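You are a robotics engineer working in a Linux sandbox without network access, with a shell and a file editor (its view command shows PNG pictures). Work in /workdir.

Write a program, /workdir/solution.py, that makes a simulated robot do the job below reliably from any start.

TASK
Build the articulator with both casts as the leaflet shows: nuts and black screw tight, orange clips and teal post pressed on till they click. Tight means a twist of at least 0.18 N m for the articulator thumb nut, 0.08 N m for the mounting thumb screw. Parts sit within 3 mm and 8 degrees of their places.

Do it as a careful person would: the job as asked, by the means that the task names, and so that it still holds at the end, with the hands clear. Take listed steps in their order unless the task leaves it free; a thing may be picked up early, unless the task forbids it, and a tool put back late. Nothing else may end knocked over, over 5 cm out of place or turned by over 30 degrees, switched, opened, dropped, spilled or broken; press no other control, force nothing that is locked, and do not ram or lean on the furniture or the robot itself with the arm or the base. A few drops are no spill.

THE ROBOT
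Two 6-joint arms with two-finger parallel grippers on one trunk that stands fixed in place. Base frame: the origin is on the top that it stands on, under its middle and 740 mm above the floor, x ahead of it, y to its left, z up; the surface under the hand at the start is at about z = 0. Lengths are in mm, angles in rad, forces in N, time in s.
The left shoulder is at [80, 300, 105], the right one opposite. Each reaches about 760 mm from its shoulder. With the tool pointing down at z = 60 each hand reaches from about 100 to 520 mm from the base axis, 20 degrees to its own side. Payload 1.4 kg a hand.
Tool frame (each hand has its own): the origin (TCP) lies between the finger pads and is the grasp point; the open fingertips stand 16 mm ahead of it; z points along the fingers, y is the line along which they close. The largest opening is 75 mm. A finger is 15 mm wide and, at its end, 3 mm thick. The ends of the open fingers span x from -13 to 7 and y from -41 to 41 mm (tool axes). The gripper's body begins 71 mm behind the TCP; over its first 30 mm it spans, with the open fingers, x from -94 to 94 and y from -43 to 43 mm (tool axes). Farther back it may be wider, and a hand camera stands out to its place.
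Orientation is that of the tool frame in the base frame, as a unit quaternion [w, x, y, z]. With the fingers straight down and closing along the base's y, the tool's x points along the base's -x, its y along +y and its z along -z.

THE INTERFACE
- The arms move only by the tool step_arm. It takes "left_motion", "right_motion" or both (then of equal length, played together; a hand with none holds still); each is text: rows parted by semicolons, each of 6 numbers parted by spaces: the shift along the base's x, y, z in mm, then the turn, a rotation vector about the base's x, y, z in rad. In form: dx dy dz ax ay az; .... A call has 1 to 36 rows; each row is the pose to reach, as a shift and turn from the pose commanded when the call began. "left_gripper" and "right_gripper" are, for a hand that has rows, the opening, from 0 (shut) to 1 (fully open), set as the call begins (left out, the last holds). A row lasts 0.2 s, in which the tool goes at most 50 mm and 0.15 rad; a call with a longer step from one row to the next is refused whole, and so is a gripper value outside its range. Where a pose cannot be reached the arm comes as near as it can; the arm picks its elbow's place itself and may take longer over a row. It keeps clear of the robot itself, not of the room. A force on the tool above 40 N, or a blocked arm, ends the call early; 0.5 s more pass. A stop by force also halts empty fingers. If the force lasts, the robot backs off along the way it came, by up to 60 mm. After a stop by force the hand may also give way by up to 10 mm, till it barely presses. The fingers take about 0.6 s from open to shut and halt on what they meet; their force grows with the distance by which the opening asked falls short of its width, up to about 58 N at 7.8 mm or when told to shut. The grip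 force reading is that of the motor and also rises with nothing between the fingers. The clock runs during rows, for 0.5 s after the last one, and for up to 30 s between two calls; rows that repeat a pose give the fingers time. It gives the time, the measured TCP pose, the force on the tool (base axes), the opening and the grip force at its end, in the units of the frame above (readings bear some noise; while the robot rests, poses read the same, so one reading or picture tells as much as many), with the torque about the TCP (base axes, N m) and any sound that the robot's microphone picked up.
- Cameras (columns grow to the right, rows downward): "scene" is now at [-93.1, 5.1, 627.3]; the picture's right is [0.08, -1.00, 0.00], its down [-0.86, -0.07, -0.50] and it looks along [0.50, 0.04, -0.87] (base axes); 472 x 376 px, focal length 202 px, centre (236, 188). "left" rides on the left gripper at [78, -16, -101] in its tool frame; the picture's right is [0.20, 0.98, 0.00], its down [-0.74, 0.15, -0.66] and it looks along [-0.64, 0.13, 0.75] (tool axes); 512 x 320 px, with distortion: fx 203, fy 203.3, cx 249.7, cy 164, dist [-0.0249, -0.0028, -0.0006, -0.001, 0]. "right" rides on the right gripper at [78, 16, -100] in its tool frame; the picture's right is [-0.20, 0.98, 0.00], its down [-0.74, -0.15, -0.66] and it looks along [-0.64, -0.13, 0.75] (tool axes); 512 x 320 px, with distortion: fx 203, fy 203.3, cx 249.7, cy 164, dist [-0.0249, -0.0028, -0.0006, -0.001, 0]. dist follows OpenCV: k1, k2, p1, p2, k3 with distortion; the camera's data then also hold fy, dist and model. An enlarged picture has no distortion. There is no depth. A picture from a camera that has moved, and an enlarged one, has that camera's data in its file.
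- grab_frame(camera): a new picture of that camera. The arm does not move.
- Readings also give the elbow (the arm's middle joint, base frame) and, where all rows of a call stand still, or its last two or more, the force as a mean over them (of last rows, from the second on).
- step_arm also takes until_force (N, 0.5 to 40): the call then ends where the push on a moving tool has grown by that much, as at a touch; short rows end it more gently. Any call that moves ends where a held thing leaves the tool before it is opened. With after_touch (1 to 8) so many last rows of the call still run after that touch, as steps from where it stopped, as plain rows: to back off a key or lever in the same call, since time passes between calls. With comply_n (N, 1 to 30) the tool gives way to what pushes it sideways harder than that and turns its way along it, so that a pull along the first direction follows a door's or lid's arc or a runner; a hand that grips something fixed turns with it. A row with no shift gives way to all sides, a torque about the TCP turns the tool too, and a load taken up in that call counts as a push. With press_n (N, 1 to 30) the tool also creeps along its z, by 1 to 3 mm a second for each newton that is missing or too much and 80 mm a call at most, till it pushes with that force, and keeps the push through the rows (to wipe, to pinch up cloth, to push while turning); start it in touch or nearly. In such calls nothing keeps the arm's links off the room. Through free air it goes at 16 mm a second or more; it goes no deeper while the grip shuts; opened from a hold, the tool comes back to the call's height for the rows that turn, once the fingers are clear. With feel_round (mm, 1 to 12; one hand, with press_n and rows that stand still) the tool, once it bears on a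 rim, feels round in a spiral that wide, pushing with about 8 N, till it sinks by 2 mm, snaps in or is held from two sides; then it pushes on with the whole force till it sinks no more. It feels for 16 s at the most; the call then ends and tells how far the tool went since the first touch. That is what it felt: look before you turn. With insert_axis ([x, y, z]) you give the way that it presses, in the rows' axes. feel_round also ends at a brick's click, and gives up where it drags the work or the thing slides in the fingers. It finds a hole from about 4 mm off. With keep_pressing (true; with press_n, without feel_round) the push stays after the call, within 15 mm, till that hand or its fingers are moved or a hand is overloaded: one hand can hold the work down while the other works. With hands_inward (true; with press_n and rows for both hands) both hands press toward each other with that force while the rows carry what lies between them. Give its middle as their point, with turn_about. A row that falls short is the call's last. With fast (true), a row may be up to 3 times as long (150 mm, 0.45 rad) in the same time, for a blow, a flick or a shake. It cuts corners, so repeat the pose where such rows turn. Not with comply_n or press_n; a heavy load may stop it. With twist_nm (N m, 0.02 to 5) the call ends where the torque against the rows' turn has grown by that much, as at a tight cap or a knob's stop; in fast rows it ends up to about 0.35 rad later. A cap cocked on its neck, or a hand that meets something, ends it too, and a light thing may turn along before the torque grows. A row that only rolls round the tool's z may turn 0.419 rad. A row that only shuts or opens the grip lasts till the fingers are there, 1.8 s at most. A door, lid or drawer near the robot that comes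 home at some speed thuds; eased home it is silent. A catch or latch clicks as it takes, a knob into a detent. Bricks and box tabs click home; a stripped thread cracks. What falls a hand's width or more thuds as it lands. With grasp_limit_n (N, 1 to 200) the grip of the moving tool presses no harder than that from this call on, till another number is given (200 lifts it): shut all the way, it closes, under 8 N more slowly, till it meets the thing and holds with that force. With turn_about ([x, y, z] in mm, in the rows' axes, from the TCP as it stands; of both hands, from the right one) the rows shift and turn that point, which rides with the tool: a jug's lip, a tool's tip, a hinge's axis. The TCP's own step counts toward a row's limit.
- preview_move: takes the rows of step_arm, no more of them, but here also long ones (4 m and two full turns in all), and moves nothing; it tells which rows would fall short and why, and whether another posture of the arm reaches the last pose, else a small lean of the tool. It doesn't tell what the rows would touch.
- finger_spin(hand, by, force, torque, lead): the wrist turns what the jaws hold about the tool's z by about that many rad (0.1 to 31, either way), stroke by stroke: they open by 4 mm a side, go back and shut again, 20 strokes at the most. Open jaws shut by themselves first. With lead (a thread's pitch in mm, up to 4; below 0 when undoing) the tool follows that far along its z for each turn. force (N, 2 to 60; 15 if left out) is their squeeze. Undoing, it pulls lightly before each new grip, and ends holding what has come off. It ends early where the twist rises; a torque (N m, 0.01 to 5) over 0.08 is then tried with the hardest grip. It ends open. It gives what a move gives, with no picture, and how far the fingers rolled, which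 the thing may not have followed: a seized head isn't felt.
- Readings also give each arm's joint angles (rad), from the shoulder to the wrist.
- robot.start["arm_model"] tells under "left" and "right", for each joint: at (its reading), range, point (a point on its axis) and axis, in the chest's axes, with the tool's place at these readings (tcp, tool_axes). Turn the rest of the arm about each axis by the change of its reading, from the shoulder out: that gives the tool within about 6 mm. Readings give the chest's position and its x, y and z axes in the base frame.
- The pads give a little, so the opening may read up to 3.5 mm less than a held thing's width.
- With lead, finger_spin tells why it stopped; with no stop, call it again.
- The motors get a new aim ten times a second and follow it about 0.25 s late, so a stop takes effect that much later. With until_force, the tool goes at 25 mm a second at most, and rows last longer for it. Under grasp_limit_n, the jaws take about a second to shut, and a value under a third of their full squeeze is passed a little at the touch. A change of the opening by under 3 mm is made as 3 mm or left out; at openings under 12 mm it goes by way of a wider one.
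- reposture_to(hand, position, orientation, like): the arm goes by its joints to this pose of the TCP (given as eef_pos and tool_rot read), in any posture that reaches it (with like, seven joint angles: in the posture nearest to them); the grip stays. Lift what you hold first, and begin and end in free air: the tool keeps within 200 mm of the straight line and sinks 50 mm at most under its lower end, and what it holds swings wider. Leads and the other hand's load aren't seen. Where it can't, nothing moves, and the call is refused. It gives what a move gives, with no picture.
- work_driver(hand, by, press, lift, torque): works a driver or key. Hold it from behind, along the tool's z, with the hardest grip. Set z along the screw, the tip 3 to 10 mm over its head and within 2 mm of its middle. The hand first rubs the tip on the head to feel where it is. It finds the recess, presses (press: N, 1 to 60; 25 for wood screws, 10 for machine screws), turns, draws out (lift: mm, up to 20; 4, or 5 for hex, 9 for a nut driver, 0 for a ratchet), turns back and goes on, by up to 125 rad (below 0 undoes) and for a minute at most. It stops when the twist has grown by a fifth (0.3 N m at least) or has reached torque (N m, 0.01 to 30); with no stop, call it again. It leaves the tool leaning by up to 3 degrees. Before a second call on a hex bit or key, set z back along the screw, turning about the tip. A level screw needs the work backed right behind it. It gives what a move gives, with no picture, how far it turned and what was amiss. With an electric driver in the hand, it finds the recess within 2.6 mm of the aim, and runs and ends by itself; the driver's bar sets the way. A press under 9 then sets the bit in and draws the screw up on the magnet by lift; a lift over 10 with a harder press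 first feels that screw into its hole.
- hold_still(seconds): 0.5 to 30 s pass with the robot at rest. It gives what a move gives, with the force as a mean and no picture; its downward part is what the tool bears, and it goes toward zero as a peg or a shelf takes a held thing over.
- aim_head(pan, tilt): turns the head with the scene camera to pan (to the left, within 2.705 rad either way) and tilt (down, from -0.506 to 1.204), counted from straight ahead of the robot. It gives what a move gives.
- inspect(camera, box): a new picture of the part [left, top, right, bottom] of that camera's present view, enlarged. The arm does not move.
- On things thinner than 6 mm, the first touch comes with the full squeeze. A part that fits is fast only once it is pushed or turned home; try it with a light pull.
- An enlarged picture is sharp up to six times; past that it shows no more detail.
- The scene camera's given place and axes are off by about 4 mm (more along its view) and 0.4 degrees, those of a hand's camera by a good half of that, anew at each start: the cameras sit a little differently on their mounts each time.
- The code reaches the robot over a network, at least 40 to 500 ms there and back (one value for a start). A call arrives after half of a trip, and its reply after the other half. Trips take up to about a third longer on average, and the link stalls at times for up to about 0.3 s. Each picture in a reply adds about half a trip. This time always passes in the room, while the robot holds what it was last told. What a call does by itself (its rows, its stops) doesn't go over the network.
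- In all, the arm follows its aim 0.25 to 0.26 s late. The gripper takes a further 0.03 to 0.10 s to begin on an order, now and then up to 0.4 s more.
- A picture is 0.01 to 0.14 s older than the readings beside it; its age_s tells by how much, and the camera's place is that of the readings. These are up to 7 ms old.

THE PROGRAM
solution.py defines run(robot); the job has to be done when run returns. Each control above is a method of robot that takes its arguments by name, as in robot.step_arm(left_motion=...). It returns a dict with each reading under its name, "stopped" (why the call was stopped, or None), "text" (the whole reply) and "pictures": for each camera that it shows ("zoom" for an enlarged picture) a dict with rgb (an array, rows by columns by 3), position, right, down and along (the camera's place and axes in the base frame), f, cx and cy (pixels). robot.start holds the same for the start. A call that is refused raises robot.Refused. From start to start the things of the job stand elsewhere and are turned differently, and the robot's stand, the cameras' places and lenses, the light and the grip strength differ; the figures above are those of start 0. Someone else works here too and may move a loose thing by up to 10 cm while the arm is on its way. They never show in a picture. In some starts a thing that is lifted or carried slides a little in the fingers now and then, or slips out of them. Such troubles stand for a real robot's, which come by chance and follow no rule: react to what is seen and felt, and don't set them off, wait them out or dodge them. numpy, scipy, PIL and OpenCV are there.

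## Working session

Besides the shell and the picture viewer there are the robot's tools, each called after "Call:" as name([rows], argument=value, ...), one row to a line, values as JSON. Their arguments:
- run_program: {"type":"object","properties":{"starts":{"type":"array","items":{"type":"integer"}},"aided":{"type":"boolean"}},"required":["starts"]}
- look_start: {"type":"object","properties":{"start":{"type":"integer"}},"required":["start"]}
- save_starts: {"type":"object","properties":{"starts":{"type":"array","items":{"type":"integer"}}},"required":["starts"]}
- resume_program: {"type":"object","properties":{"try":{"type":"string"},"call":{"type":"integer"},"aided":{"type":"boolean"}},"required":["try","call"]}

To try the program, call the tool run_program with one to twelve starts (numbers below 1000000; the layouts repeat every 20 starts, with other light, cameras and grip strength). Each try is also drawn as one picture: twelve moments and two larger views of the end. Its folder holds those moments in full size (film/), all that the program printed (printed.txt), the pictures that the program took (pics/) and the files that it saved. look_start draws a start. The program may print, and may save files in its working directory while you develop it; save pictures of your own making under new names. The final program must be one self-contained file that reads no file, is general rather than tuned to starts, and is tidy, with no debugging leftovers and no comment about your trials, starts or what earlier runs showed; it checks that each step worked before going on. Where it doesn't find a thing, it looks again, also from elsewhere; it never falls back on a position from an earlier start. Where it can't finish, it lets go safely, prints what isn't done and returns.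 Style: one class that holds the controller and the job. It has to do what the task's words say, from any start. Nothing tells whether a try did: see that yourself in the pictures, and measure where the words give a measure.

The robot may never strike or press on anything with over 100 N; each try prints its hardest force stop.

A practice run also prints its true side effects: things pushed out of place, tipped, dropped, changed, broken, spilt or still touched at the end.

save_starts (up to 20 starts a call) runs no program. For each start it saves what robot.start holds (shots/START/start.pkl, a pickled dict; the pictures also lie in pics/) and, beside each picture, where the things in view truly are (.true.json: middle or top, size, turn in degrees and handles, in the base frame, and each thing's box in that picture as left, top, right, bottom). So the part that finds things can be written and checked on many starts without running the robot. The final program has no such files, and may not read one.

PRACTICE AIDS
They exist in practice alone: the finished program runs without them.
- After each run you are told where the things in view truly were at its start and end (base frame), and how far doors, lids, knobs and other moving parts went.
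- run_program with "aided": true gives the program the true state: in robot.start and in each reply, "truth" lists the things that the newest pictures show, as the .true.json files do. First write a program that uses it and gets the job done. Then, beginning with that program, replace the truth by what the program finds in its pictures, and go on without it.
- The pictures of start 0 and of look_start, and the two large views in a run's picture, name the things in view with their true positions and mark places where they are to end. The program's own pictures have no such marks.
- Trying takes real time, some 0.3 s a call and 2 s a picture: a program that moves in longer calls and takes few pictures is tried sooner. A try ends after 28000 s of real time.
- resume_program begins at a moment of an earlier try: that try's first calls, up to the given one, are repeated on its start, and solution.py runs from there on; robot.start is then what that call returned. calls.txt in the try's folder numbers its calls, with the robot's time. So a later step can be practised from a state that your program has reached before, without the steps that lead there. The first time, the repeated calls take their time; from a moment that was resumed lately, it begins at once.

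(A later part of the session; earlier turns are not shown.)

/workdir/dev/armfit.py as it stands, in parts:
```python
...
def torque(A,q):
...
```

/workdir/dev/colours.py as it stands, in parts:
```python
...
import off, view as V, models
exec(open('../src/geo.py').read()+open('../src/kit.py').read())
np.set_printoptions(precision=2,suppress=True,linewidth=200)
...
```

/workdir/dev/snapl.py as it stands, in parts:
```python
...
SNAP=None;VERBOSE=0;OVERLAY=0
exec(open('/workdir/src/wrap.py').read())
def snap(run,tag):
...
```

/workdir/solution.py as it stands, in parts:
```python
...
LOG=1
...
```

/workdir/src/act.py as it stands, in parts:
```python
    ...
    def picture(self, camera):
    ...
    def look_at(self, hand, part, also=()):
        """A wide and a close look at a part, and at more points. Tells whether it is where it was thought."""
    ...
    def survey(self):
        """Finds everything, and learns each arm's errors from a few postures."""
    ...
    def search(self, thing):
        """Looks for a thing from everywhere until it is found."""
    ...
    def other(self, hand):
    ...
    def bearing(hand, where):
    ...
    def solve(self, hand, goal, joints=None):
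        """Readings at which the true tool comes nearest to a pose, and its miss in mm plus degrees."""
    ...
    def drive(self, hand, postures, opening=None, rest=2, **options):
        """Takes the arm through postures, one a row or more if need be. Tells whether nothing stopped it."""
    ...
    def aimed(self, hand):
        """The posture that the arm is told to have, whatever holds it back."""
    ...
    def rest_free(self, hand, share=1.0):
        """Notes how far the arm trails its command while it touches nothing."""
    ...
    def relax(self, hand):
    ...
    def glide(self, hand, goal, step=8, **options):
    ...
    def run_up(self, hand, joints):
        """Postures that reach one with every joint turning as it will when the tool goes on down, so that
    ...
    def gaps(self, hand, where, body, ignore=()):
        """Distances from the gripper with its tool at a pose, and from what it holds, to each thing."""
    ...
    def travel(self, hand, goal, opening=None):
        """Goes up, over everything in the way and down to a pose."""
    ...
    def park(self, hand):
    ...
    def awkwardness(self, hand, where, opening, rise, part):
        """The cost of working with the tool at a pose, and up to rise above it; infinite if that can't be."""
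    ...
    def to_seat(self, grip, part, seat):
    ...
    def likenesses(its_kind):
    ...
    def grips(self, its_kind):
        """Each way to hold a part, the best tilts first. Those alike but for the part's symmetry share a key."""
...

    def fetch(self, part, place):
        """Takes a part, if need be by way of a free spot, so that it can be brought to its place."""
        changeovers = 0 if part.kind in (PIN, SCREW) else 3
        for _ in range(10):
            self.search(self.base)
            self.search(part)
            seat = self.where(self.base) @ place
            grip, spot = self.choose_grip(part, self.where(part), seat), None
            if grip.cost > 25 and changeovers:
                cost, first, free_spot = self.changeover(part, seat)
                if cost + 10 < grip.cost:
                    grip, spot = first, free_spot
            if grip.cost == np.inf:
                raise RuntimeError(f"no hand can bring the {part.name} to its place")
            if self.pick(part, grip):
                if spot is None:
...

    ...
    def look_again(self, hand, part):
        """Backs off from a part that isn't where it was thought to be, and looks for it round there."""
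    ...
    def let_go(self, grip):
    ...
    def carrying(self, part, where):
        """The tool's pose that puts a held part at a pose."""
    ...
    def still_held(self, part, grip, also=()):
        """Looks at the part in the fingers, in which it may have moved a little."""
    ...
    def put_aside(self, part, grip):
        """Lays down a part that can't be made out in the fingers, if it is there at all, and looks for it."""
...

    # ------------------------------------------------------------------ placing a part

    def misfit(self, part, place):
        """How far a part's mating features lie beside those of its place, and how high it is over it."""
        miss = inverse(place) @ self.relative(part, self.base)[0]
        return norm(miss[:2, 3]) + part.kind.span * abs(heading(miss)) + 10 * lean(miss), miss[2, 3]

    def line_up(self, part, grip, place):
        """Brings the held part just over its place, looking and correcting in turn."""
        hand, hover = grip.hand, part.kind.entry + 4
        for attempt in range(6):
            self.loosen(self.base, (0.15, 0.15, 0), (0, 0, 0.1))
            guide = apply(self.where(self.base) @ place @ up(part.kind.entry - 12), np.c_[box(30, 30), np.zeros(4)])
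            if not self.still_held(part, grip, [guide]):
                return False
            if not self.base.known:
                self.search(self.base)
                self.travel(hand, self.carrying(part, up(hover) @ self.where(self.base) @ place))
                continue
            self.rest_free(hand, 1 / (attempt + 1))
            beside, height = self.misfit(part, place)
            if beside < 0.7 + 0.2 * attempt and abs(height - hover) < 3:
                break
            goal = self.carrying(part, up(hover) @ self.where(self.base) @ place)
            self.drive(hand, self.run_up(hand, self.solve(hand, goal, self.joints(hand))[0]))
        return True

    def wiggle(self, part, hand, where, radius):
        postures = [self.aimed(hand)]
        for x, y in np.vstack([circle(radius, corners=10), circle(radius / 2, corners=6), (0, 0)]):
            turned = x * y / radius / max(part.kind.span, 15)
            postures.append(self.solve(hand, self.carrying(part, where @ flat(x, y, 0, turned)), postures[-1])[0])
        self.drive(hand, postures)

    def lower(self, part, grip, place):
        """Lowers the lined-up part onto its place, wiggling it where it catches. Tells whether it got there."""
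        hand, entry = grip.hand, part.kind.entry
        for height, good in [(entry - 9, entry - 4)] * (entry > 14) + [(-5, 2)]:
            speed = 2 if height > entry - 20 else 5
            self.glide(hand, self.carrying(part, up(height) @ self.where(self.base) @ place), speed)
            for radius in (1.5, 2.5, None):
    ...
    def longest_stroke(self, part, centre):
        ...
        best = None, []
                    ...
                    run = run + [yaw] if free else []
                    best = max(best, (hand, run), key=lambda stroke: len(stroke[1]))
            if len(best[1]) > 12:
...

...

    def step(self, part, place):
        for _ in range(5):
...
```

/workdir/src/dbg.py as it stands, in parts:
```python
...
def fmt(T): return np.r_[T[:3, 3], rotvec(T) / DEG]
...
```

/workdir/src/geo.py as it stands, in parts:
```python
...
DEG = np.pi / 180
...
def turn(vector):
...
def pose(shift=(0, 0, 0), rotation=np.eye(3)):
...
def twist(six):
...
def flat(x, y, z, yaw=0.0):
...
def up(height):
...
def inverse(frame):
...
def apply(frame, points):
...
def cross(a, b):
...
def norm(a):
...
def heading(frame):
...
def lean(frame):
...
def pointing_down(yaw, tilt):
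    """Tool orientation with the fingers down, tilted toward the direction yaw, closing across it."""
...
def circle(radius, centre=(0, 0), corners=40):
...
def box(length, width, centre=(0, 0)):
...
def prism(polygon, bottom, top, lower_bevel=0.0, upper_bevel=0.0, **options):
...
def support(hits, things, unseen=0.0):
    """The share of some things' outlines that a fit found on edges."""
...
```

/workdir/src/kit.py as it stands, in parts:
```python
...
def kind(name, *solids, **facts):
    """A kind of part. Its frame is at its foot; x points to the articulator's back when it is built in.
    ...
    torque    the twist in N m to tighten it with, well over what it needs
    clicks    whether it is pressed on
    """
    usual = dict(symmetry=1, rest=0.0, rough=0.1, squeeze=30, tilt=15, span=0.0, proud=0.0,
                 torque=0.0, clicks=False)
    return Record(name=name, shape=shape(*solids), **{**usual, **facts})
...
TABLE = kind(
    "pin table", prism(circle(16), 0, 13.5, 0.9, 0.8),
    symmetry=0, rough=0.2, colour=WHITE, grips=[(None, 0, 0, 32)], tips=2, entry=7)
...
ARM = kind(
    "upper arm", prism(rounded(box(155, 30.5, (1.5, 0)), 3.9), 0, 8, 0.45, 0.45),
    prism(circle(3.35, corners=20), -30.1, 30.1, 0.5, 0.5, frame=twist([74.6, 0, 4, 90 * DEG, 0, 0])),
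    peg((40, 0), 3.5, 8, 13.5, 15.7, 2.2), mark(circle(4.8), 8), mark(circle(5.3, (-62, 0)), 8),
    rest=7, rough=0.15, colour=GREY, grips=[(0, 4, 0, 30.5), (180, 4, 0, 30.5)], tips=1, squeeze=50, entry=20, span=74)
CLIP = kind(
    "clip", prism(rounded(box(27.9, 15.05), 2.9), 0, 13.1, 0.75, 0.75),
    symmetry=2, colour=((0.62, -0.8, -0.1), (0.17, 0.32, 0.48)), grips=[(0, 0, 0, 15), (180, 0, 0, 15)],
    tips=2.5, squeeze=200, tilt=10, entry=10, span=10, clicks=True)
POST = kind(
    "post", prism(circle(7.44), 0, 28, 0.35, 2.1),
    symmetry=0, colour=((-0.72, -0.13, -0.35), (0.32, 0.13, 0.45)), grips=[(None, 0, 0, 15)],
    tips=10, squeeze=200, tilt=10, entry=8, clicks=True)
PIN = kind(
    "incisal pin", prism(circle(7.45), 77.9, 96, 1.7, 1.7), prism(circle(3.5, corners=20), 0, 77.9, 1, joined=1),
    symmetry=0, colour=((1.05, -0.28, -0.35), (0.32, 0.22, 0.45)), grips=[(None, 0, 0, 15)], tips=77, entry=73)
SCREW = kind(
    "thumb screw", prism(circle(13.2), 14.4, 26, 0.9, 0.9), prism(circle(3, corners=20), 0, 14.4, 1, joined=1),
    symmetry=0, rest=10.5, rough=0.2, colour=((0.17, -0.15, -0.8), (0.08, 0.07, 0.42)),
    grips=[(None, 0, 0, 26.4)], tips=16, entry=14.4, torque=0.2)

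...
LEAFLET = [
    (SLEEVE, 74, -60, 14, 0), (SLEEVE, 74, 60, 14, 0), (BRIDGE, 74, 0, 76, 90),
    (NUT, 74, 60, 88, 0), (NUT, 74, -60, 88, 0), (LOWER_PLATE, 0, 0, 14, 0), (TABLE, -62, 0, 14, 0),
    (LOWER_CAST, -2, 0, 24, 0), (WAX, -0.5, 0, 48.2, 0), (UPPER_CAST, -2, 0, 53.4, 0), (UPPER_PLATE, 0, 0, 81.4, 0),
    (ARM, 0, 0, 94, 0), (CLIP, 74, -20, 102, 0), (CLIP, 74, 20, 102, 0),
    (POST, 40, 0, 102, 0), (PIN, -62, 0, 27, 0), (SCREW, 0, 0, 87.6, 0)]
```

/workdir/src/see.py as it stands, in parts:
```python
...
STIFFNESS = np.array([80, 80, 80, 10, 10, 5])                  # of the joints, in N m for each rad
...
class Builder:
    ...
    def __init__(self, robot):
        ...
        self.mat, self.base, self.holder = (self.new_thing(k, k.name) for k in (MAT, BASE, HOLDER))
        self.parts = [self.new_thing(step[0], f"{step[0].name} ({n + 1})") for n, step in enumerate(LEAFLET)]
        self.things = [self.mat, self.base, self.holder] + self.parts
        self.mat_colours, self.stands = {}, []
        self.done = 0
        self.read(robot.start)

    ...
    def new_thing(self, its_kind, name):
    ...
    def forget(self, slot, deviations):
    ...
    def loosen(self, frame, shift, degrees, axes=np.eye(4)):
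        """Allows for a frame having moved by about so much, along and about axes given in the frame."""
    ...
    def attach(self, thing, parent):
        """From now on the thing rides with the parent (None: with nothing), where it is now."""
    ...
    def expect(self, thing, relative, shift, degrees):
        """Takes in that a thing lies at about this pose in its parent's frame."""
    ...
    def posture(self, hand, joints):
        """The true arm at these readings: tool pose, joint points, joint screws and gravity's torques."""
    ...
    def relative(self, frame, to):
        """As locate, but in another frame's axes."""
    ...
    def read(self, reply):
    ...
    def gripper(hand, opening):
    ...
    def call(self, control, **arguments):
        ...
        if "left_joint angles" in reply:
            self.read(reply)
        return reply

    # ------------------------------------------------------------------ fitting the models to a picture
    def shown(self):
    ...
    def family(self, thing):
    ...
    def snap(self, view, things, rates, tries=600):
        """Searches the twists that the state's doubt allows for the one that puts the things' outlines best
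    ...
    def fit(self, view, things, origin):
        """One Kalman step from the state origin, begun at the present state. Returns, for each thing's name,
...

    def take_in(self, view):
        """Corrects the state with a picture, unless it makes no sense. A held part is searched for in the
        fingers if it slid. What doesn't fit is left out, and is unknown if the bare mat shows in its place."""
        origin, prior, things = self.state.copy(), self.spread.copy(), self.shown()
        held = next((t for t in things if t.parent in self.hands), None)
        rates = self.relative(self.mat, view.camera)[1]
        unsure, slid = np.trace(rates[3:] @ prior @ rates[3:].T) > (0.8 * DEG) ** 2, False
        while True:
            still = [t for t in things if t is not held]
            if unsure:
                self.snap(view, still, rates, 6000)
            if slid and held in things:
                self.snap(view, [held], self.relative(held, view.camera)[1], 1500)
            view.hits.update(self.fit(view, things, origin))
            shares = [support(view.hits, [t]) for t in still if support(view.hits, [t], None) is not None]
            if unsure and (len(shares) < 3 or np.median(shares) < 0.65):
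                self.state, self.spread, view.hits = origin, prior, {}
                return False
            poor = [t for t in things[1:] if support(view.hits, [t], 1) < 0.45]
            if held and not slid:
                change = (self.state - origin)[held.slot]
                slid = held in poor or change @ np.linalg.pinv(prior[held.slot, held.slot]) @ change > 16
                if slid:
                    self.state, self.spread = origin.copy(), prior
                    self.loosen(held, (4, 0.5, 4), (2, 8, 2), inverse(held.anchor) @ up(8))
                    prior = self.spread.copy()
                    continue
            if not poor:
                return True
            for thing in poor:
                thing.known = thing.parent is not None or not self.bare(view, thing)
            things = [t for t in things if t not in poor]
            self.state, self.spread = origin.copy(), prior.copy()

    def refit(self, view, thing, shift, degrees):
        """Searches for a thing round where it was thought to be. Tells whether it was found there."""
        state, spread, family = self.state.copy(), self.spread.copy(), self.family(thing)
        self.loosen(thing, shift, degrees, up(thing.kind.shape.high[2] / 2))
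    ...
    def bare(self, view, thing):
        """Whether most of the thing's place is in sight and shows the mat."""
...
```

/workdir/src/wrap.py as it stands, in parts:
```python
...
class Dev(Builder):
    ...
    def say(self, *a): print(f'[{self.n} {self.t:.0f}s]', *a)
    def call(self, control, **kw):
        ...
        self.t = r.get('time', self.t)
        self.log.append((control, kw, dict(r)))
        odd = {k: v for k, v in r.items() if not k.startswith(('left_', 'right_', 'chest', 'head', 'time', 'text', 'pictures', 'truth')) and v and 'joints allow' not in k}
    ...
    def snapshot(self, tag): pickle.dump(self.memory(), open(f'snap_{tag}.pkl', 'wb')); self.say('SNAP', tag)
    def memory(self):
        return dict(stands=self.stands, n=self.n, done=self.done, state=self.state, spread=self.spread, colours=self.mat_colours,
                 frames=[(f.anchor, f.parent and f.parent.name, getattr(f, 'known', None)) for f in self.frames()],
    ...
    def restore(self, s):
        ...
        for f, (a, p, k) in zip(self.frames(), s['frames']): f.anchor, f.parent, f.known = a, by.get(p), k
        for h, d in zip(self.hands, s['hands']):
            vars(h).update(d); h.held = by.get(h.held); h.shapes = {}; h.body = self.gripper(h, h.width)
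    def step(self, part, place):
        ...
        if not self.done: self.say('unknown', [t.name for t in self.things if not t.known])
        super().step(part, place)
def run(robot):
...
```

View /workdir/pics/m.png

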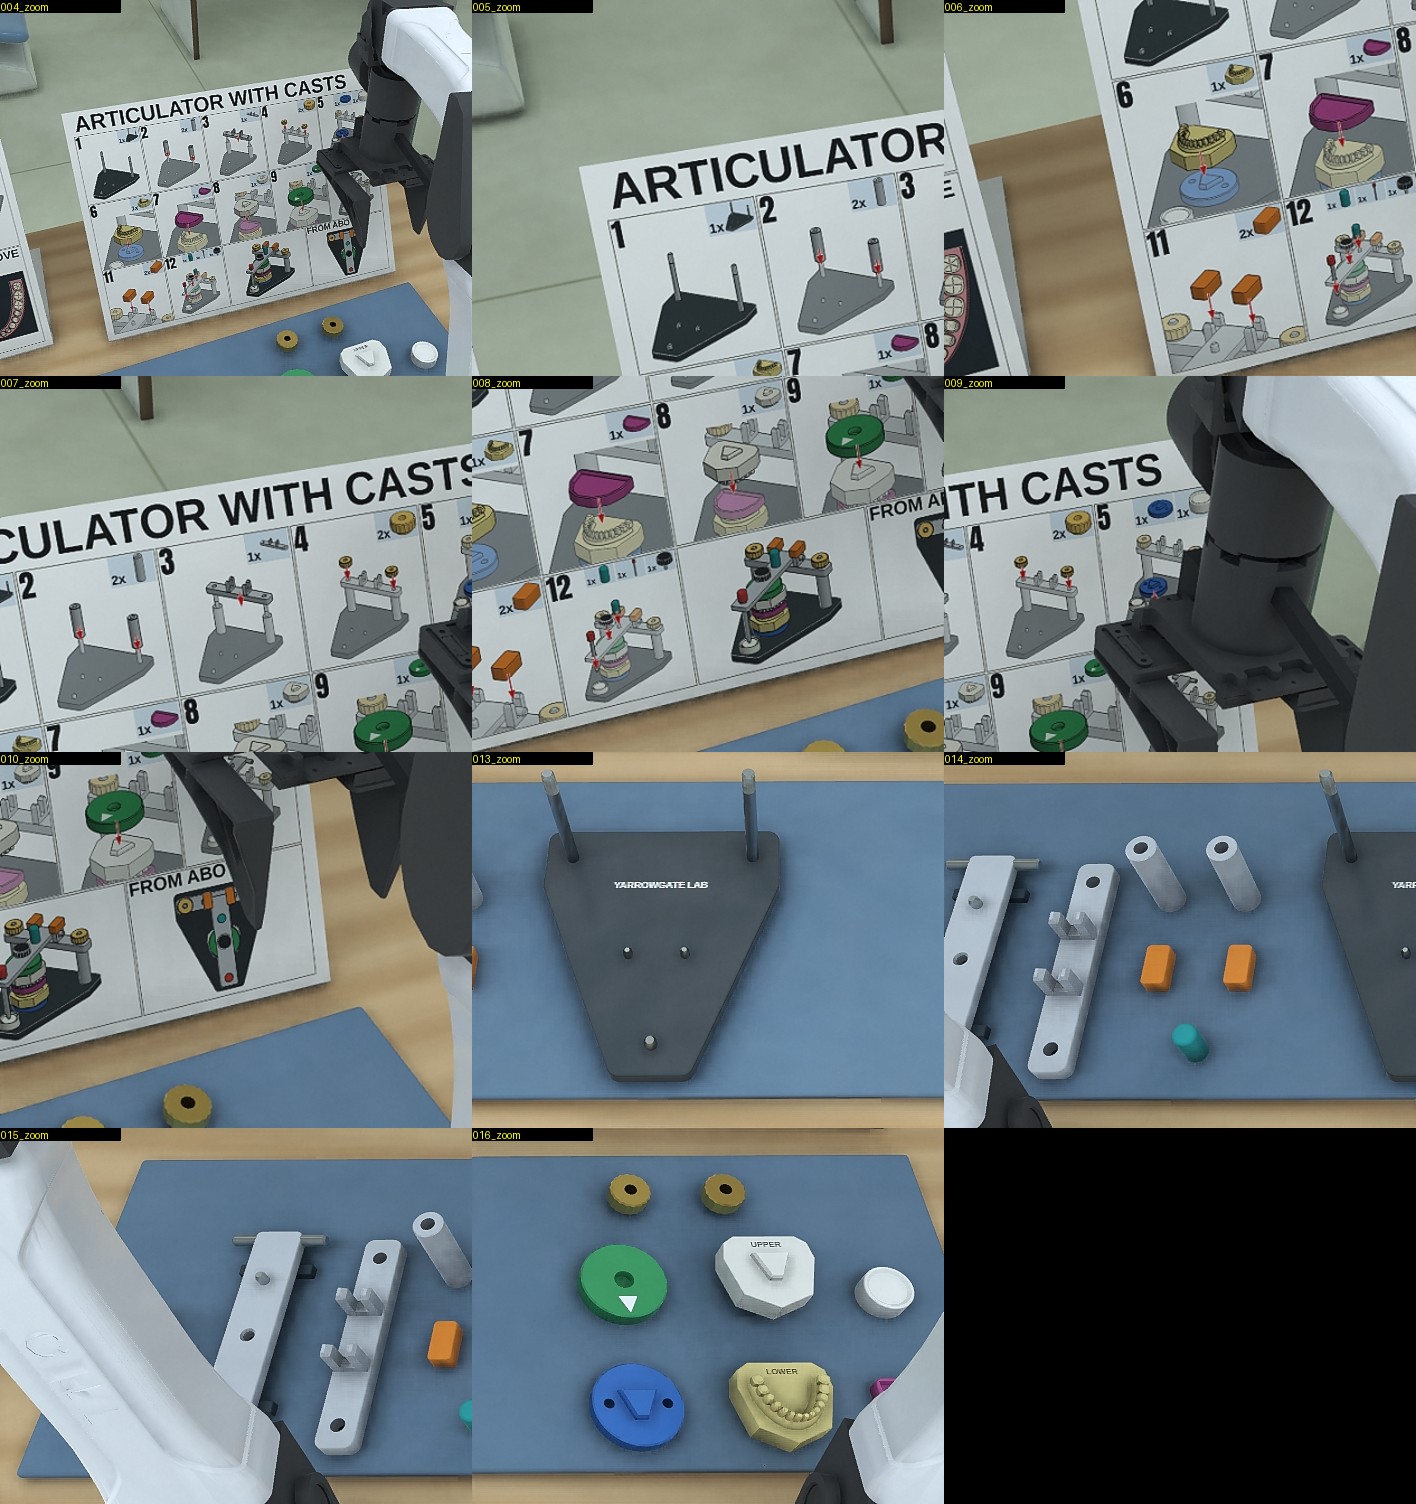

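```bash
cd /workdir && cp -r src src_v2 && python3 - <<'E'
p='src/act.py'; s=open(p).read()
i=s.index("    # ------------------------------------------------------------------ placing a part")
s=s[:i]+'''    # ------------------------------------------------------------------ placing a part

    def seat(self, part, height=0.0):
        """The pose in which a part comes to rest on the articulator, or one so high over it."""
        place = part.place @ up(part.proud + height)
        if part.kind.on_arm:
            arm = self.relative(self.parts[[step[0] for step in LEAFLET].index(ARM)], self.base)[0]
            place = flat(*arm[:2, 3], 0, heading(arm)) @ place
        return self.where(self.base) @ place

    def misfit(self, part):
        """How far a part's mating features lie beside those of its seat, and how high it is over it."""
        miss = inverse(self.seat(part)) @ self.where(part)
        turned = abs(heading(miss)) * (part.kind.symmetry > 0)
        return norm(miss[:2, 3]) + part.kind.span * turned + 10 * lean(miss), miss[2, 3]

    def nudge(self):
        """Allows for what the hand's work may do to the articulator and the loose parts on it."""
        self.loosen(self.base, (0.15, 0.15, 0), (0, 0, 0.1))
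        for part in self.family(self.base)[1:]:
            self.loosen(part, (0.15, 0.15, 0), (0, 0, 0.15))

    def line_up(self, part, grip):
        """Brings the held part just over its seat, looking and correcting in turn."""
        hand, hover = grip.hand, part.kind.entry + 4
        for attempt in range(6):
            self.nudge()
            guide = apply(self.seat(part, part.kind.entry - 12), np.c_[box(30, 30), np.zeros(4)])
            if not self.still_held(part, grip, [guide]):
                return False
            if not self.base.known:
                self.search(self.base)
                self.travel(hand, self.carrying(part, self.seat(part, hover)))
                continue
            self.rest_free(hand, 1 / (attempt + 1))
            beside, height = self.misfit(part)
            if beside < 0.7 + 0.2 * attempt and abs(height - hover) < 3:
                break
            goal = self.carrying(part, self.seat(part, hover))
            self.drive(hand, self.run_up(hand, self.solve(hand, goal, self.joints(hand))[0]))
        return True

    def wiggle(self, part, hand, where, radius):
        postures = [self.aimed(hand)]
        for x, y in np.vstack([circle(radius, corners=10), circle(radius / 2, corners=6), (0, 0)]):
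            turned = x * y / radius / max(part.kind.span, 15)
            postures.append(self.solve(hand, self.carrying(part, where @ flat(x, y, 0, turned)), postures[-1])[0])
        self.drive(hand, postures)

    def lower(self, part, grip):
        """Lowers the lined-up part onto its seat, wiggling it where it catches. Tells whether it got there."""
        hand, entry = grip.hand, part.kind.entry
        for height, good in [(entry - 9, entry - 4)] * (entry > 16) + [(-5, 2)]:
            self.glide(hand, self.carrying(part, self.seat(part, height)), 2 if height > entry - 22 else 5)
            for radius in (1.5, 2.5, None):
                if height > 0 and self.misfit(part)[1] < good:
                    break
                self.nudge()
                if not self.still_held(part, grip):
                    return False
                if self.misfit(part)[1] < good:
                    break
                if not radius:
                    return False
                self.wiggle(part, hand, self.seat(part, height - 2), radius)
        return True

    def put(self, part, grip):
        """Brings a held part to its seat and leaves it there. Tells whether it then sits as it should."""
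        hand, hover = grip.hand, part.kind.entry + 4
        part.place = part.place @ min(self.likenesses(part.kind),
                                      key=lambda turned: self.to_seat(grip, part, self.seat(part) @ turned))
        self.travel(hand, self.carrying(part, self.seat(part, hover)))
        self.clicked, seated = False, False
        for _ in range(4):
            if not self.line_up(part, grip):
                break
            seated = self.lower(part, grip) and (not part.kind.clicks or self.press(part, hand))
            if seated:
                break
            self.glide(hand, self.carrying(part, self.seat(part, hover)))
        if not seated:
            self.put_aside(part, grip)
            return False
        self.relax(hand)
        self.let_go(grip)
        return self.sits(part, hand)

    def sits(self, part, hand):
        """Looks at a part that was let go. If it is on its seat, it counts as built in from now on."""
        self.nudge()
        self.attach(part, self.base)
        self.loosen(part, (0.5, 0.5, 1), (1, 1, 1))
        if not (self.look_at(hand, part) or self.refit(self.picture(hand.camera), part, (6, 6, 3), (10, 10, 10))):
            self.look_again(hand, part)
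            return False
        beside, height = self.misfit(part)
        if beside > 3 + part.kind.span / 40 or height > 2.4:
            self.attach(part, None)
            return False
        self.settle(part)
        return True

    def settle(self, part):
        seat = inverse(self.where(self.base)) @ self.seat(part)
        self.expect(part, seat, (0.6, 0.6, 0.5), (0.3, 0.3, 2 if part.kind.symmetry else 100))

    # ------------------------------------------------------------------ making a part fast

    def press(self, part, hand):
        """Pushes the held part straight down, harder and harder, until it clicks. Tells whether it did."""
        start = self.joints(hand)
        screws = self.posture(hand, start)[2]
        levers = (screws[:3] + cross(screws[3:].T, self.where(part)[:3, 3]).T)[2] / 1000
        for force in range(10, 43, 4):
            if self.clicked or not self.drive(hand, [start - force * levers / STIFFNESS], rest=1):
                break
        self.drive(hand, [start])
        if self.clicked:
            part.proud = 0.0
        return self.clicked

    def longest_stroke(self, part, centre, opening):
        """The hand and the tool's headings, 8 degrees apart, of the longest clockwise roll about a point."""
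        best = None, []
        for leaning in (3, 9):
            for hand in self.hands:
                run = []
                for yaw in self.bearing(hand, pose(centre)) + DEG * np.arange(120, -121, -8):
                    joints, miss = self.solve(hand, pose(centre, pointing_down(yaw, 0)))
                    where = self.posture(hand, joints)[0]
                    free = (miss < leaning and self.awkwardness(hand, where, opening, 0, part) < 25
                            and self.gaps(hand, where, self.gripper(hand, opening), [part]).min() > 2.5)
                    run = run + [yaw] if free else []
                    best = max(best, (hand, run), key=lambda stroke: len(stroke[1]) - stroke[1][:1].count(None))
            if len(best[1]) > 12:
                break
        if len(best[1]) < 5:
            raise RuntimeError(f"no hand can turn the {part.name}")
        return best

    def rolled(self, hand, centre, yaws):
        postures = [None]
        for yaw in yaws:
            postures.append(self.solve(hand, pose(centre, pointing_down(yaw, 0)), postures[-1])[0])
        return postures[1:]

    def screw_down(self, part):
        """Spins a nut or screw down with a light grip, stroke by stroke, and tightens it with a hard one."""
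        on_axis, opening = apply(part.place, [0, 0, part.kind.tips + 17]), part.kind.grips[0][3] + 14
        hand, yaws = self.longest_stroke(part, apply(self.where(self.base), on_axis), opening)
        self.park(self.other(hand))
        for height in (28, 0):
            goal = pose(apply(self.where(self.base) @ up(height), on_axis), pointing_down(yaws[0], 0))
            self.travel(hand, goal, opening) if height else self.glide(hand, goal, 5)
            self.look_at(hand, part)
        resists = False
        for _ in range(4 + int(700 / len(yaws))):
            self.rest_free(hand, 0.5)
            centre = apply(self.where(self.base), on_axis)
            if resists and self.tighten(part, hand, centre, yaws):
                part.proud = 0.0
                return self.sits(part, hand)
            postures = self.rolled(hand, centre, yaws[::2])
            if not resists:
                resists = not self.drive(hand, postures[:1] * 5 + postures, 0, rest=1,
                                         grasp_limit_n=18, twist_nm=0.08, fast=True)
            else:
                resists = False
            reached = np.argmin([abs(joints[5] - hand.joints[5]) for joints in postures])
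            self.drive(hand, [self.joints(hand)] * 2 + postures[reached::-1], opening, fast=True)
            self.nudge()
            self.loosen(part, (0.1, 0.1, 0.7), (0, 0, 0))
            self.look_at(hand, part)
        return False

    def tighten(self, part, hand, centre, yaws):
        """Turns on in small steps with the hardest grip. Tells whether the wanted twist was reached."""
        postures = self.rolled(hand, centre, np.arange(yaws[0], yaws[:9][-1], -3 * DEG))
        self.drive(hand, postures[:1], 0, rest=6, grasp_limit_n=200)
        for joints in postures:
            self.drive(hand, [joints], rest=0)
            wound_up = STIFFNESS[5] * (hand.joints[5] - hand.aim[5])
            tight = min(hand.torque[2], wound_up + 0.05) > part.kind.torque
            if tight:
                break
        self.drive(hand, [self.joints(hand)], rest=1)
        self.drive(hand, [self.joints(hand)], hand.width + 14, rest=3)
        return tight

    # ------------------------------------------------------------------ the job

    def step(self, part):
        for _ in range(5):
            if self.put(part, self.fetch(part)):
                break
        else:
            raise RuntimeError(f"the {part.name} doesn't go into its place")
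        if part.kind.torque and not self.screw_down(part):
            raise RuntimeError(f"the {part.name} doesn't get tight")

    def work(self):
        if not self.mat.known:
            self.survey()
        for part in self.parts[self.done:]:
            self.step(part)
            self.done += 1
        for hand in self.hands:
            self.park(hand)
'''
s=s.replace("best = max(best, (hand, run), key=lambda stroke: len(stroke[1]) - stroke[1][:1].count(None))","best = max(best, (hand, run), key=lambda stroke: len(stroke[1]))")
s=s.replace("def fetch(self, part, place):","def fetch(self, part):").replace("            seat = self.where(self.base) @ place\n            grip, spot","            seat = self.seat(part)\n            grip, spot")
open(p,'w').write(s)

p='src/see.py'; s=open(p).read()
s=s.replace('''        self.parts = [self.new_thing(step[0], f"{step[0].name} ({n + 1})") for n, step in enumerate(LEAFLET)]
''','''        self.parts = [self.new_thing(step[0], f"{step[0].name} ({n + 1})") for n, step in enumerate(LEAFLET)]
        for part, (_, x, y, z, degrees) in zip(self.parts, LEAFLET):
            part.place, part.proud = flat(x, y, z, degrees * DEG), part.kind.proud
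''')
s=s.replace("        self.done = 0\n","        self.done, self.clicked = 0, False\n")
s=s.replace('''            self.read(reply)
        return reply''','''            self.read(reply)
        self.clicked |= any(sound in str(reply.get("heard")) for sound in ("snap", "click"))
        return reply''')
open(p,'w').write(s)

p='src/kit.py'; s=open(p).read()
s=s.replace('''    clicks    whether it is pressed on
''','''    clicks    whether it is pressed on
    on_arm    whether it goes onto or through the upper arm, which has some play
''').replace("torque=0.0, clicks=False)","torque=0.0, clicks=False, on_arm=False)")
s=s.replace("tips=2.5, squeeze=200, tilt=10, entry=10, span=10, clicks=True)","tips=2.5, squeeze=200, tilt=10, entry=6.5, span=10, proud=1.3, clicks=True)")
s=s.replace("tips=10, squeeze=200, tilt=10, entry=8, clicks=True)","tips=10, squeeze=200, tilt=10, entry=7.5, proud=0.7, clicks=True, on_arm=True)")
s=s.replace("grips=[(None, 0, 0, 15)], tips=77, entry=73)","grips=[(None, 0, 0, 15)],\n    tips=79, entry=75, on_arm=True)")
s=s.replace("tips=16, entry=14.4, torque=0.2)","tips=18, entry=6, proud=9, torque=0.2, on_arm=True)")
s=s.replace("(CLIP, 74, -20, 102, 0), (CLIP, 74, 20, 102, 0)","(CLIP, 74, -20, 105.2, 0), (CLIP, 74, 20, 105.2, 0)").replace("(PIN, -62, 0, 27, 0)","(PIN, -62, 0, 26.5, 0)")
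s=s.replace('prism(circle(16), 0, 13.5, 0.9, 0.8)','prism(circle(16), 0, 13.9, 0.9, 0.8)')
open(p,'w').write(s)

p='src/wrap.py'; s=open(p).read()
s=s.replace('''    def misfit(self, part, place):
        r = super().misfit(part, place); T = self.relative(part, self.base)[0]
        self.say('  misfit', round(r[0], 2), T[:3, 3] - place[:3, 3], fmt(inverse(place) @ T)[3:])''','''    def misfit(self, part):
        r = super().misfit(part); T = self.where(part); place = self.seat(part)
        self.say('  misfit', round(r[0], 2), (T[:3, 3] - place[:3, 3]).round(1), fmt(inverse(place) @ T)[3:].round(1))''')
s=s.replace("def step(self, part, place):","def step(self, part):").replace("super().step(part, place)","super().step(part)")
s=s.replace("return dict(stands=self.stands,","return dict(places=[(p.place, p.proud) for p in self.parts], stands=self.stands,")
s=s.replace("        for h, d in zip(self.hands, s['hands']):","        for p, (a, b) in zip(self.parts, s.get('places', [])): p.place, p.proud = a, b\n        for h, d in zip(self.hands, s['hands']):")
s=s.replace("    def wiggle(","""    def press(self, part, hand):
        n = self.n; r = super().press(part, hand); self.say('PRESS', r, [l[2][hand.name + '_wrist_force'][2] for l in self.log[n - self.n:]]); return r
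    def wiggle(""")
s=s.replace("self.log.append((control, kw, dict(r)))","self.log.append((control, kw, {k: v for k, v in r.items() if LOG or k != 'pictures'}))")
open(p,'w').write(s)
E
cat > src/x_s.py <<'E'

def experiment(b):
    b.done = 16; part = b.parts[16]
    for _ in range(6): b.nudge()
    b.say(b.screw_down(part))
    b.done = 17; b.work()
E
python3 - <<'E'
exec(open('/workdir/dev/snapl.py').read())
b=snap('021','17'); part=b.parts[16]
for tips in (18,):
  c=apply(b.where(b.base)@part.place,[0,0,tips+17])
  for hand in b.hands:
    out=[]
    for yaw in b.bearing(hand,pose(c))+DEG*np.arange(120,-121,-8):
        j,miss=b.solve(hand,pose(c,pointing_down(yaw,0))); w=b.posture(hand,j)[0]
        out.append(f"{yaw/DEG:.0f}:{miss:.0f}/{b.awkwardness(hand,w,40.4,0,part):.0f}/{b.gaps(hand,w,b.gripper(hand,40.4),[part]).min():.1f}")
    print(hand.name,' '.join(out))
E
```

```text
left 69:0/10/4.8 61:0/7/3.0 53:0/10/0.6 45:0/inf/-0.6 37:0/inf/0.4 29:0/7/2.7 21:0/5/4.6 13:0/4/6.9 5:0/2/7.3 -3:0/2/7.3 -11:0/3/7.3 -19:0/4/5.9 -27:0/6/3.6 -35:0/8/1.4 -43:0/inf/-0.2 -51:0/inf/-0.4 -59:0/7/2.1 -67:0/5/4.1 -75:0/4/5.5 -83:0/4/6.0 -91:0/4/5.8 -99:0/5/4.9 -107:0/5/4.2 -115:0/5/4.9 -123:0/3/6.9 -131:0/3/6.9 -139:0/3/6.9 -147:0/3/6.9 -155:0/3/6.9 -163:0/3/6.9 -171:0/8/7.3
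right 186:105/inf/-15.2 178:108/inf/-13.8 170:151/inf/-7.5 162:125/inf/-24.9 154:133/inf/-21.4 146:127/inf/-13.0 138:133/inf/-13.0 130:138/inf/-13.1 122:144/inf/-13.1 114:149/inf/-13.3 106:155/inf/-13.3 98:161/inf/-13.4 90:45/14/5.3 82:48/14/5.4 74:50/15/5.6 66:50/16/4.4 58:49/18/1.9 50:47/19/0.5 42:43/19/0.8 34:5/22/0.8 26:4/23/0.6 18:3/inf/-2.5 10:2/inf/-2.2 2:2/17/4.5 -6:8/13/7.1 -14:0/14/6.9 -22:0/14/4.9 -30:0/15/2.7 -38:0/inf/0.4 -46:0/inf/-0.8 -54:1/inf/0.0
```

```bash
cd /workdir && python3 dev/make.py --snap 021:17 --exp x_s --ov 1
```

```text
/workdir/runs/021_start0 call 642
```

Call:
resume_program(try="021_start0", call=642)

```text
start 0: the program ran to its end; ended at 1234 s after 110 calls; force stops 0; side effects: none; picture: runs/022_start0/film.png
truly, at the start (base frame, mm): column sleeve middle [286.0, 215.0, 39.0], turned -90.0 degrees; column sleeve middle [286.0, 265.0, 39.0], turned -90.0 degrees; hinge bridge middle [233.0, 315.0, 26.0], turned 0.0 degrees; pin table middle [266.0, -395.0, 14.0], turned -90.0 degrees; lower mounting plate middle [186.0, -220.0, 16.0], turned -90.0 degrees; lower study cast middle [184.0, -310.0, 22.0], turned -90.0 degrees; upper study cast middle [270.0, -315.0, 25.0], turned -90.0 degrees; upper mounting plate middle [274.0, -225.0, 14.0], turned -90.0 degrees; upper arm middle [236.0, 385.0, 23.0], turned -90.0 degrees; incisal pin middle [191.0, 460.0, 56.0], turned -90.0 degrees; articulator thumb nut middle [344.0, -240.0, 16.0], turned -90.0 degrees; hinge clip middle [231.0, 210.0, 15.0], turned -90.0 degrees; articulator thumb nut middle [344.0, -305.0, 16.0], turned -90.0 degrees; hinge clip middle [231.0, 262.0, 15.0], turned -90.0 degrees; rest post middle [176.0, 230.0, 22.0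], turned -90.0 degrees; articulator leaflet middle [519.0, -239.0, 133.0], turned -93.0 degrees
truly, at the end (base frame, mm): column sleeve middle [311.0, 25.0, 53.0], turned -123.0 degrees; column sleeve middle [311.0, 145.0, 53.0], turned -122.0 degrees; hinge bridge middle [310.0, 85.0, 102.0], turned -91.0 degrees; pin table middle [174.0, 85.0, 28.0], turned 16.0 degrees; lower mounting plate middle [236.0, 85.0, 30.0], turned -90.0 degrees; lower study cast middle [232.0, 85.0, 46.0], turned -90.0 degrees; wax bite middle [232.0, 85.0, 61.0], turned -90.0 degrees; upper study cast middle [232.0, 85.0, 78.0], turned -89.0 degrees; upper mounting plate middle [236.0, 86.0, 96.0], turned -89.0 degrees; upper arm middle [238.0, 87.0, 110.0], turned -92.0 degrees; incisal pin middle [174.0, 88.0, 83.0], turned 134.0 degrees; articulator thumb nut middle [344.0, -240.0, 16.0], turned -90.0 degrees; hinge clip middle [310.0, 105.0, 120.0], turned -91.0 degrees; articulator thumb nut middle [344.0, -305.0, 16.0], turned -90.0 degrees; hinge clip middle [310.0, 65.0, 120.0], turned -89.0 degrees; mounting thumb screw middle [236.0, 87.0, 112.0], turned -151.0 degrees
0.66]
[665 1058s]   roll: part z 95.7 tool off [ 0.9 -0.5 -0.5] base [234.83  86.09   0.7 ]
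[669 1065s]   roll: part z 95.1 tool off [ 0.6 -0.4 -0.2] base [234.84  86.22   0.63]
[673 1072s]   roll: part z 95.3 tool off [-1.3  0.9 -0.2] base [234.92  86.26   0.69]
[677 1082s]   roll: part z 95.2 tool off [ 0.6 -0.   0.6] base [234.98  86.2    0.74]
[681 1089s]   roll: part z 94.4 tool off [-0.9 -0.1  0.7] base [235.    86.38   0.64]
[685 1097s]   roll: part z 94.3 tool off [0.4 0.3 0.2] base [234.91  86.45   0.59]
[689 1105s]   roll: part z 94.5 tool off [ 0.5  0.2 -0.5] base [234.98  86.37   0.69]
[693 1115s]   roll: part z 94.3 tool off [0.3 0.1 0.2] base [235.    86.23   0.79]
[697 1123s]   roll: part z 93.7 tool off [-0.5  0.2 -0. ] base [235.05  86.21   0.75]
[701 1130s]   roll: part z 93.4 tool off [ 0.1 -0.7 -0.2] base [235.07  86.27   0.7 ]
[705 1139s]   roll: part z 93.0 tool off [ 0.   0.2 -0. ] base [234.99  86.47   0.63]
[709 1148s]   roll: part z 92.7 tool off [0.5 0.3 0.3] base [235.06  86.37   0.68]
[713 1157s]   roll: part z 93.0 tool off [-1.   0.9 -0.3] base [235.12  86.25   0.81]
[717 1164s]   roll: part z 92.6 tool off [ 0.  -0.9 -0.4] base [235.07  86.18   0.82]
[721 1171s]   roll: part z 91.6 tool off [ 0.  -0.7  0.1] base [235.04  86.32   0.68]
[725 1179s]   roll: part z 91.8 tool off [ 0.4 -0.4 -0.1] base [234.95  86.48   0.63]
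[729 1188s]   roll: part z 91.1 tool off [-0.3  0.3  0.3] base [234.99  86.57   0.57]
[733 1197s]   roll: part z 91.0 tool off [-0.  -0.1  0.4] base [234.99  86.68   0.62]
[737 1205s]   roll: part z 91.4 tool off [-0.3 -0.1 -0.6] base [235.08  86.56   0.7 ]
[738 1209s] step_arm {'stopped': 'stopped in row 12 (left hand): the torque grew by the amount asked; the commanded pose is now the measured one'}
[741 1212s]   roll: part z 90.7 tool off [-1.1  0.2 -0.1] base [234.98  86.64   0.82]
[743 1216s]     twist 0.0 0.02 J6 -13.9 25.4
[744 1217s]     twist 0.06 0.09 J6 -15.7 25.4
[745 1218s]     twist 0.25 0.15 J6 -17.6 25.4
[748 1221s]   pic l 203  [ 0.4 -0.1 -0.4  0.   0.1 -0.2] mat:96 bas:80 sle2:100 bri3:83 pin7:87 low8:100 wax9:76 upp10:91 upp11:82 upp12:44 cli14:88 inc16:27 thu17:96 lef:100  
[749 1221s]   pic l 1201  [-0.  0. -0. -0. -0. -0.] bas:94 upp11:92 upp12:43 thu17:98 lef:100  
[749 1221s]   misfit 1.3 [0.1 1.2 2.3] [ -0.8  -0.3 -60.2]
[749 1221s] placed thumb screw (17) [  0.18   1.03  89.9   -0.84  -0.26 -59.94] base [234.93  86.54   8.07  -0.02  -0.02   0.7 ]
[749 1221s] True
real time 463 cpu 14
```

```bash
cd /workdir && python3 - <<'E'
p='src/act.py'; s=open(p).read()
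s=s.replace('''        for part in self.family(self.base)[1:]:
            self.loosen(part, (0.15, 0.15, 0), (0, 0, 0.15))
''','''        for part in self.family(self.base)[1:]:
            part.anchor = part.anchor @ twist(self.state[part.slot])
            self.forget(part.slot, [0.4, 0.4, 0.1, 0.1 * DEG, 0.1 * DEG, 0.5 * DEG])
''')
s=s.replace("arm = self.relative(self.parts[[step[0] for step in LEAFLET].index(ARM)], self.base)[0]","arm = self.relative(self.upper_arm, self.base)[0]")
s=s.replace('''        for _ in range(4 + int(700 / len(yaws))):
            self.rest_free(hand, 0.5)
''','''        for stroke in range(4 + int(600 / len(yaws))):
''')
s=s.replace('''            postures = self.rolled(hand, centre, yaws[::2])
            if not resists:
                resists = not self.drive(hand, postures[:1] * 5 + postures, 0, rest=1,
                                         grasp_limit_n=18, twist_nm=0.08, fast=True)
            else:
                resists = False
''','''            postures = self.rolled(hand, centre, yaws[::2])
            resists = not resists and not self.drive(hand, postures[:1] * 5 + postures, 0, rest=1,
                                                     grasp_limit_n=18, twist_nm=0.08, fast=True)
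''')
s=s.replace('''            self.nudge()
            self.loosen(part, (0.1, 0.1, 0.7), (0, 0, 0))
            self.look_at(hand, part)
        return False
''','''            self.rest_free(hand, 0.4)
            if resists or stroke % 2:
                self.nudge()
                self.loosen(part, (0, 0, 1), (0, 0, 0))
                self.look_at(hand, part)
        return False
''')
s=s.replace('''                part.proud = 0.0
                return self.sits(part, hand)
''','''                part.proud = 0.0
                if part.kind.on_arm:
                    self.straighten(hand, opening)
                return self.sits(part, hand)
''')
s=s.replace('''    # ------------------------------------------------------------------ the job
''','''    def straighten(self, hand, opening):
        """With the fingers round the screw, shifts it sideways until the upper arm lies along the base."""
        pin = next(part for part in self.parts if part.kind is PIN)
        for attempt in range(6):
            self.nudge()
            self.look_at(hand, self.upper_arm)
            aside = (inverse(self.where(self.base)) @ self.seat(pin))[1, 3]
            if abs(aside) < 1 + 0.1 * attempt:
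                break
            self.drive(hand, [self.aimed(hand)], 0, rest=4, grasp_limit_n=18)
            shift = -(aside / 2 + np.sign(aside) * (1 + attempt / 2)) * self.where(self.base)[:3, 1]
            self.glide(hand, pose(shift) @ self.where(hand), 1)
            self.drive(hand, [self.joints(hand)], opening, rest=3)

    # ------------------------------------------------------------------ the job
''')
open(p,'w').write(s)

p='src/see.py'; s=open(p).read()
s=s.replace("        self.things = [self.mat, self.base, self.holder] + self.parts\n","        self.upper_arm = next(part for part in self.parts if part.kind is ARM)\n        self.things = [self.mat, self.base, self.holder] + self.parts\n")
a=s.index("    def take_in(self, view):"); b=s.index("    def refit(")
s=s[:a]+'''    def take_in(self, view):
        """Corrects the state with a picture, unless it makes no sense. A part that doesn't fit is searched for
        close by; failing that it is left out, and is unknown if the bare mat shows in its place."""
        origin, prior, things = self.state.copy(), self.spread.copy(), self.shown()
        held = next((t for t in things if t.parent in self.hands), None)
        rates = self.relative(self.mat, view.camera)[1]
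        unsure, shifted = np.trace(rates[3:] @ prior @ rates[3:].T) > (0.8 * DEG) ** 2, []
        while True:
            self.state, self.spread = origin.copy(), prior.copy()
            still = [t for t in things if t is not held]
            if unsure:
                self.snap(view, still, rates, 6000)
            for part in (t for t in shifted if t in things):
                if part is held:
                    self.loosen(held, (4, 0.5, 4), (2, 8, 2), inverse(held.anchor) @ up(8))
                else:
                    self.loosen(part, (1.2, 1.2, 0.2), (0, 0, 1.2))
                self.snap(view, [part], self.relative(part, view.camera)[1], 1500 if part is held else 300)
            view.hits.update(self.fit(view, things, origin))
            shares = [support(view.hits, [t]) for t in still if support(view.hits, [t], None) is not None]
            if unsure and (len(shares) < 3 or np.median(shares) < 0.65):
                self.state, self.spread, view.hits = origin, prior, {}
                return False
            poor = [t for t in things[1:] if support(view.hits, [t], 1) < (0.6 if t in shifted else 0.5)]
            if held in things and held not in poor + shifted:
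                change = (self.state - origin)[held.slot]
                poor += [held] * bool(change @ np.linalg.pinv(prior[held.slot, held.slot]) @ change > 16)
            if not poor:
                return True
            for thing in poor:
                if thing.parent is not None and thing not in shifted:
                    shifted.append(thing)
                else:
                    thing.known = thing.parent is not None or not self.bare(view, thing)
                    things.remove(thing)

'''+s[b:]
open(p,'w').write(s)
p='src/kit.py'; s=open(p).read()
s=s.replace("entry=6, proud=9,","entry=6, proud=6,").replace("(SCREW, 0, 0, 87.6, 0)","(SCREW, 0, 0, 90.5, 0)")
open(p,'w').write(s)
E
cat > src/x_s.py <<'E'

def experiment(b):
    b.done = 16; part = b.parts[16]; hand = b.hands[0]
    for k in range(2):
        b.nudge(); b.look_at(hand, b.upper_arm); b.say('arm', fmt(b.relative(b.upper_arm, b.base)[0]))
    look = b.look_at
    def la(h, p, *a):
        r = look(h, p, *a); b.say('arm', fmt(b.relative(b.upper_arm, b.base)[0]), (inverse(b.where(b.base)) @ b.seat(b.parts[15]))[1, 3]); return r
    b.look_at = la
    b.straighten(hand, 40)
    b.snapshot('s')
    c = apply(b.where(b.base) @ part.place, [0, 0, 35]); y0 = heading(b.where(hand)) + np.pi
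    part.kind.torque = 0.55
    b.say(b.tighten(part, hand, c, y0 - np.arange(0, 80, 8) * DEG))
    b.nudge(); b.look_at(hand, b.upper_arm)
    b.straighten(hand, 40)
E
python3 - <<'E'
exec(open('/workdir/dev/snapl.py').read())
import glob
print(sorted(glob.glob('/workdir/runs/022*/snap*')))
E
python3 dev/make.py --snap 022:v749 --exp x_s --ov 1 -v 1
```

```text
['/workdir/runs/022_start0/snap_v748.pkl', '/workdir/runs/022_start0/snap_v749.pkl']
/workdir/runs/022_start0 call 749
```

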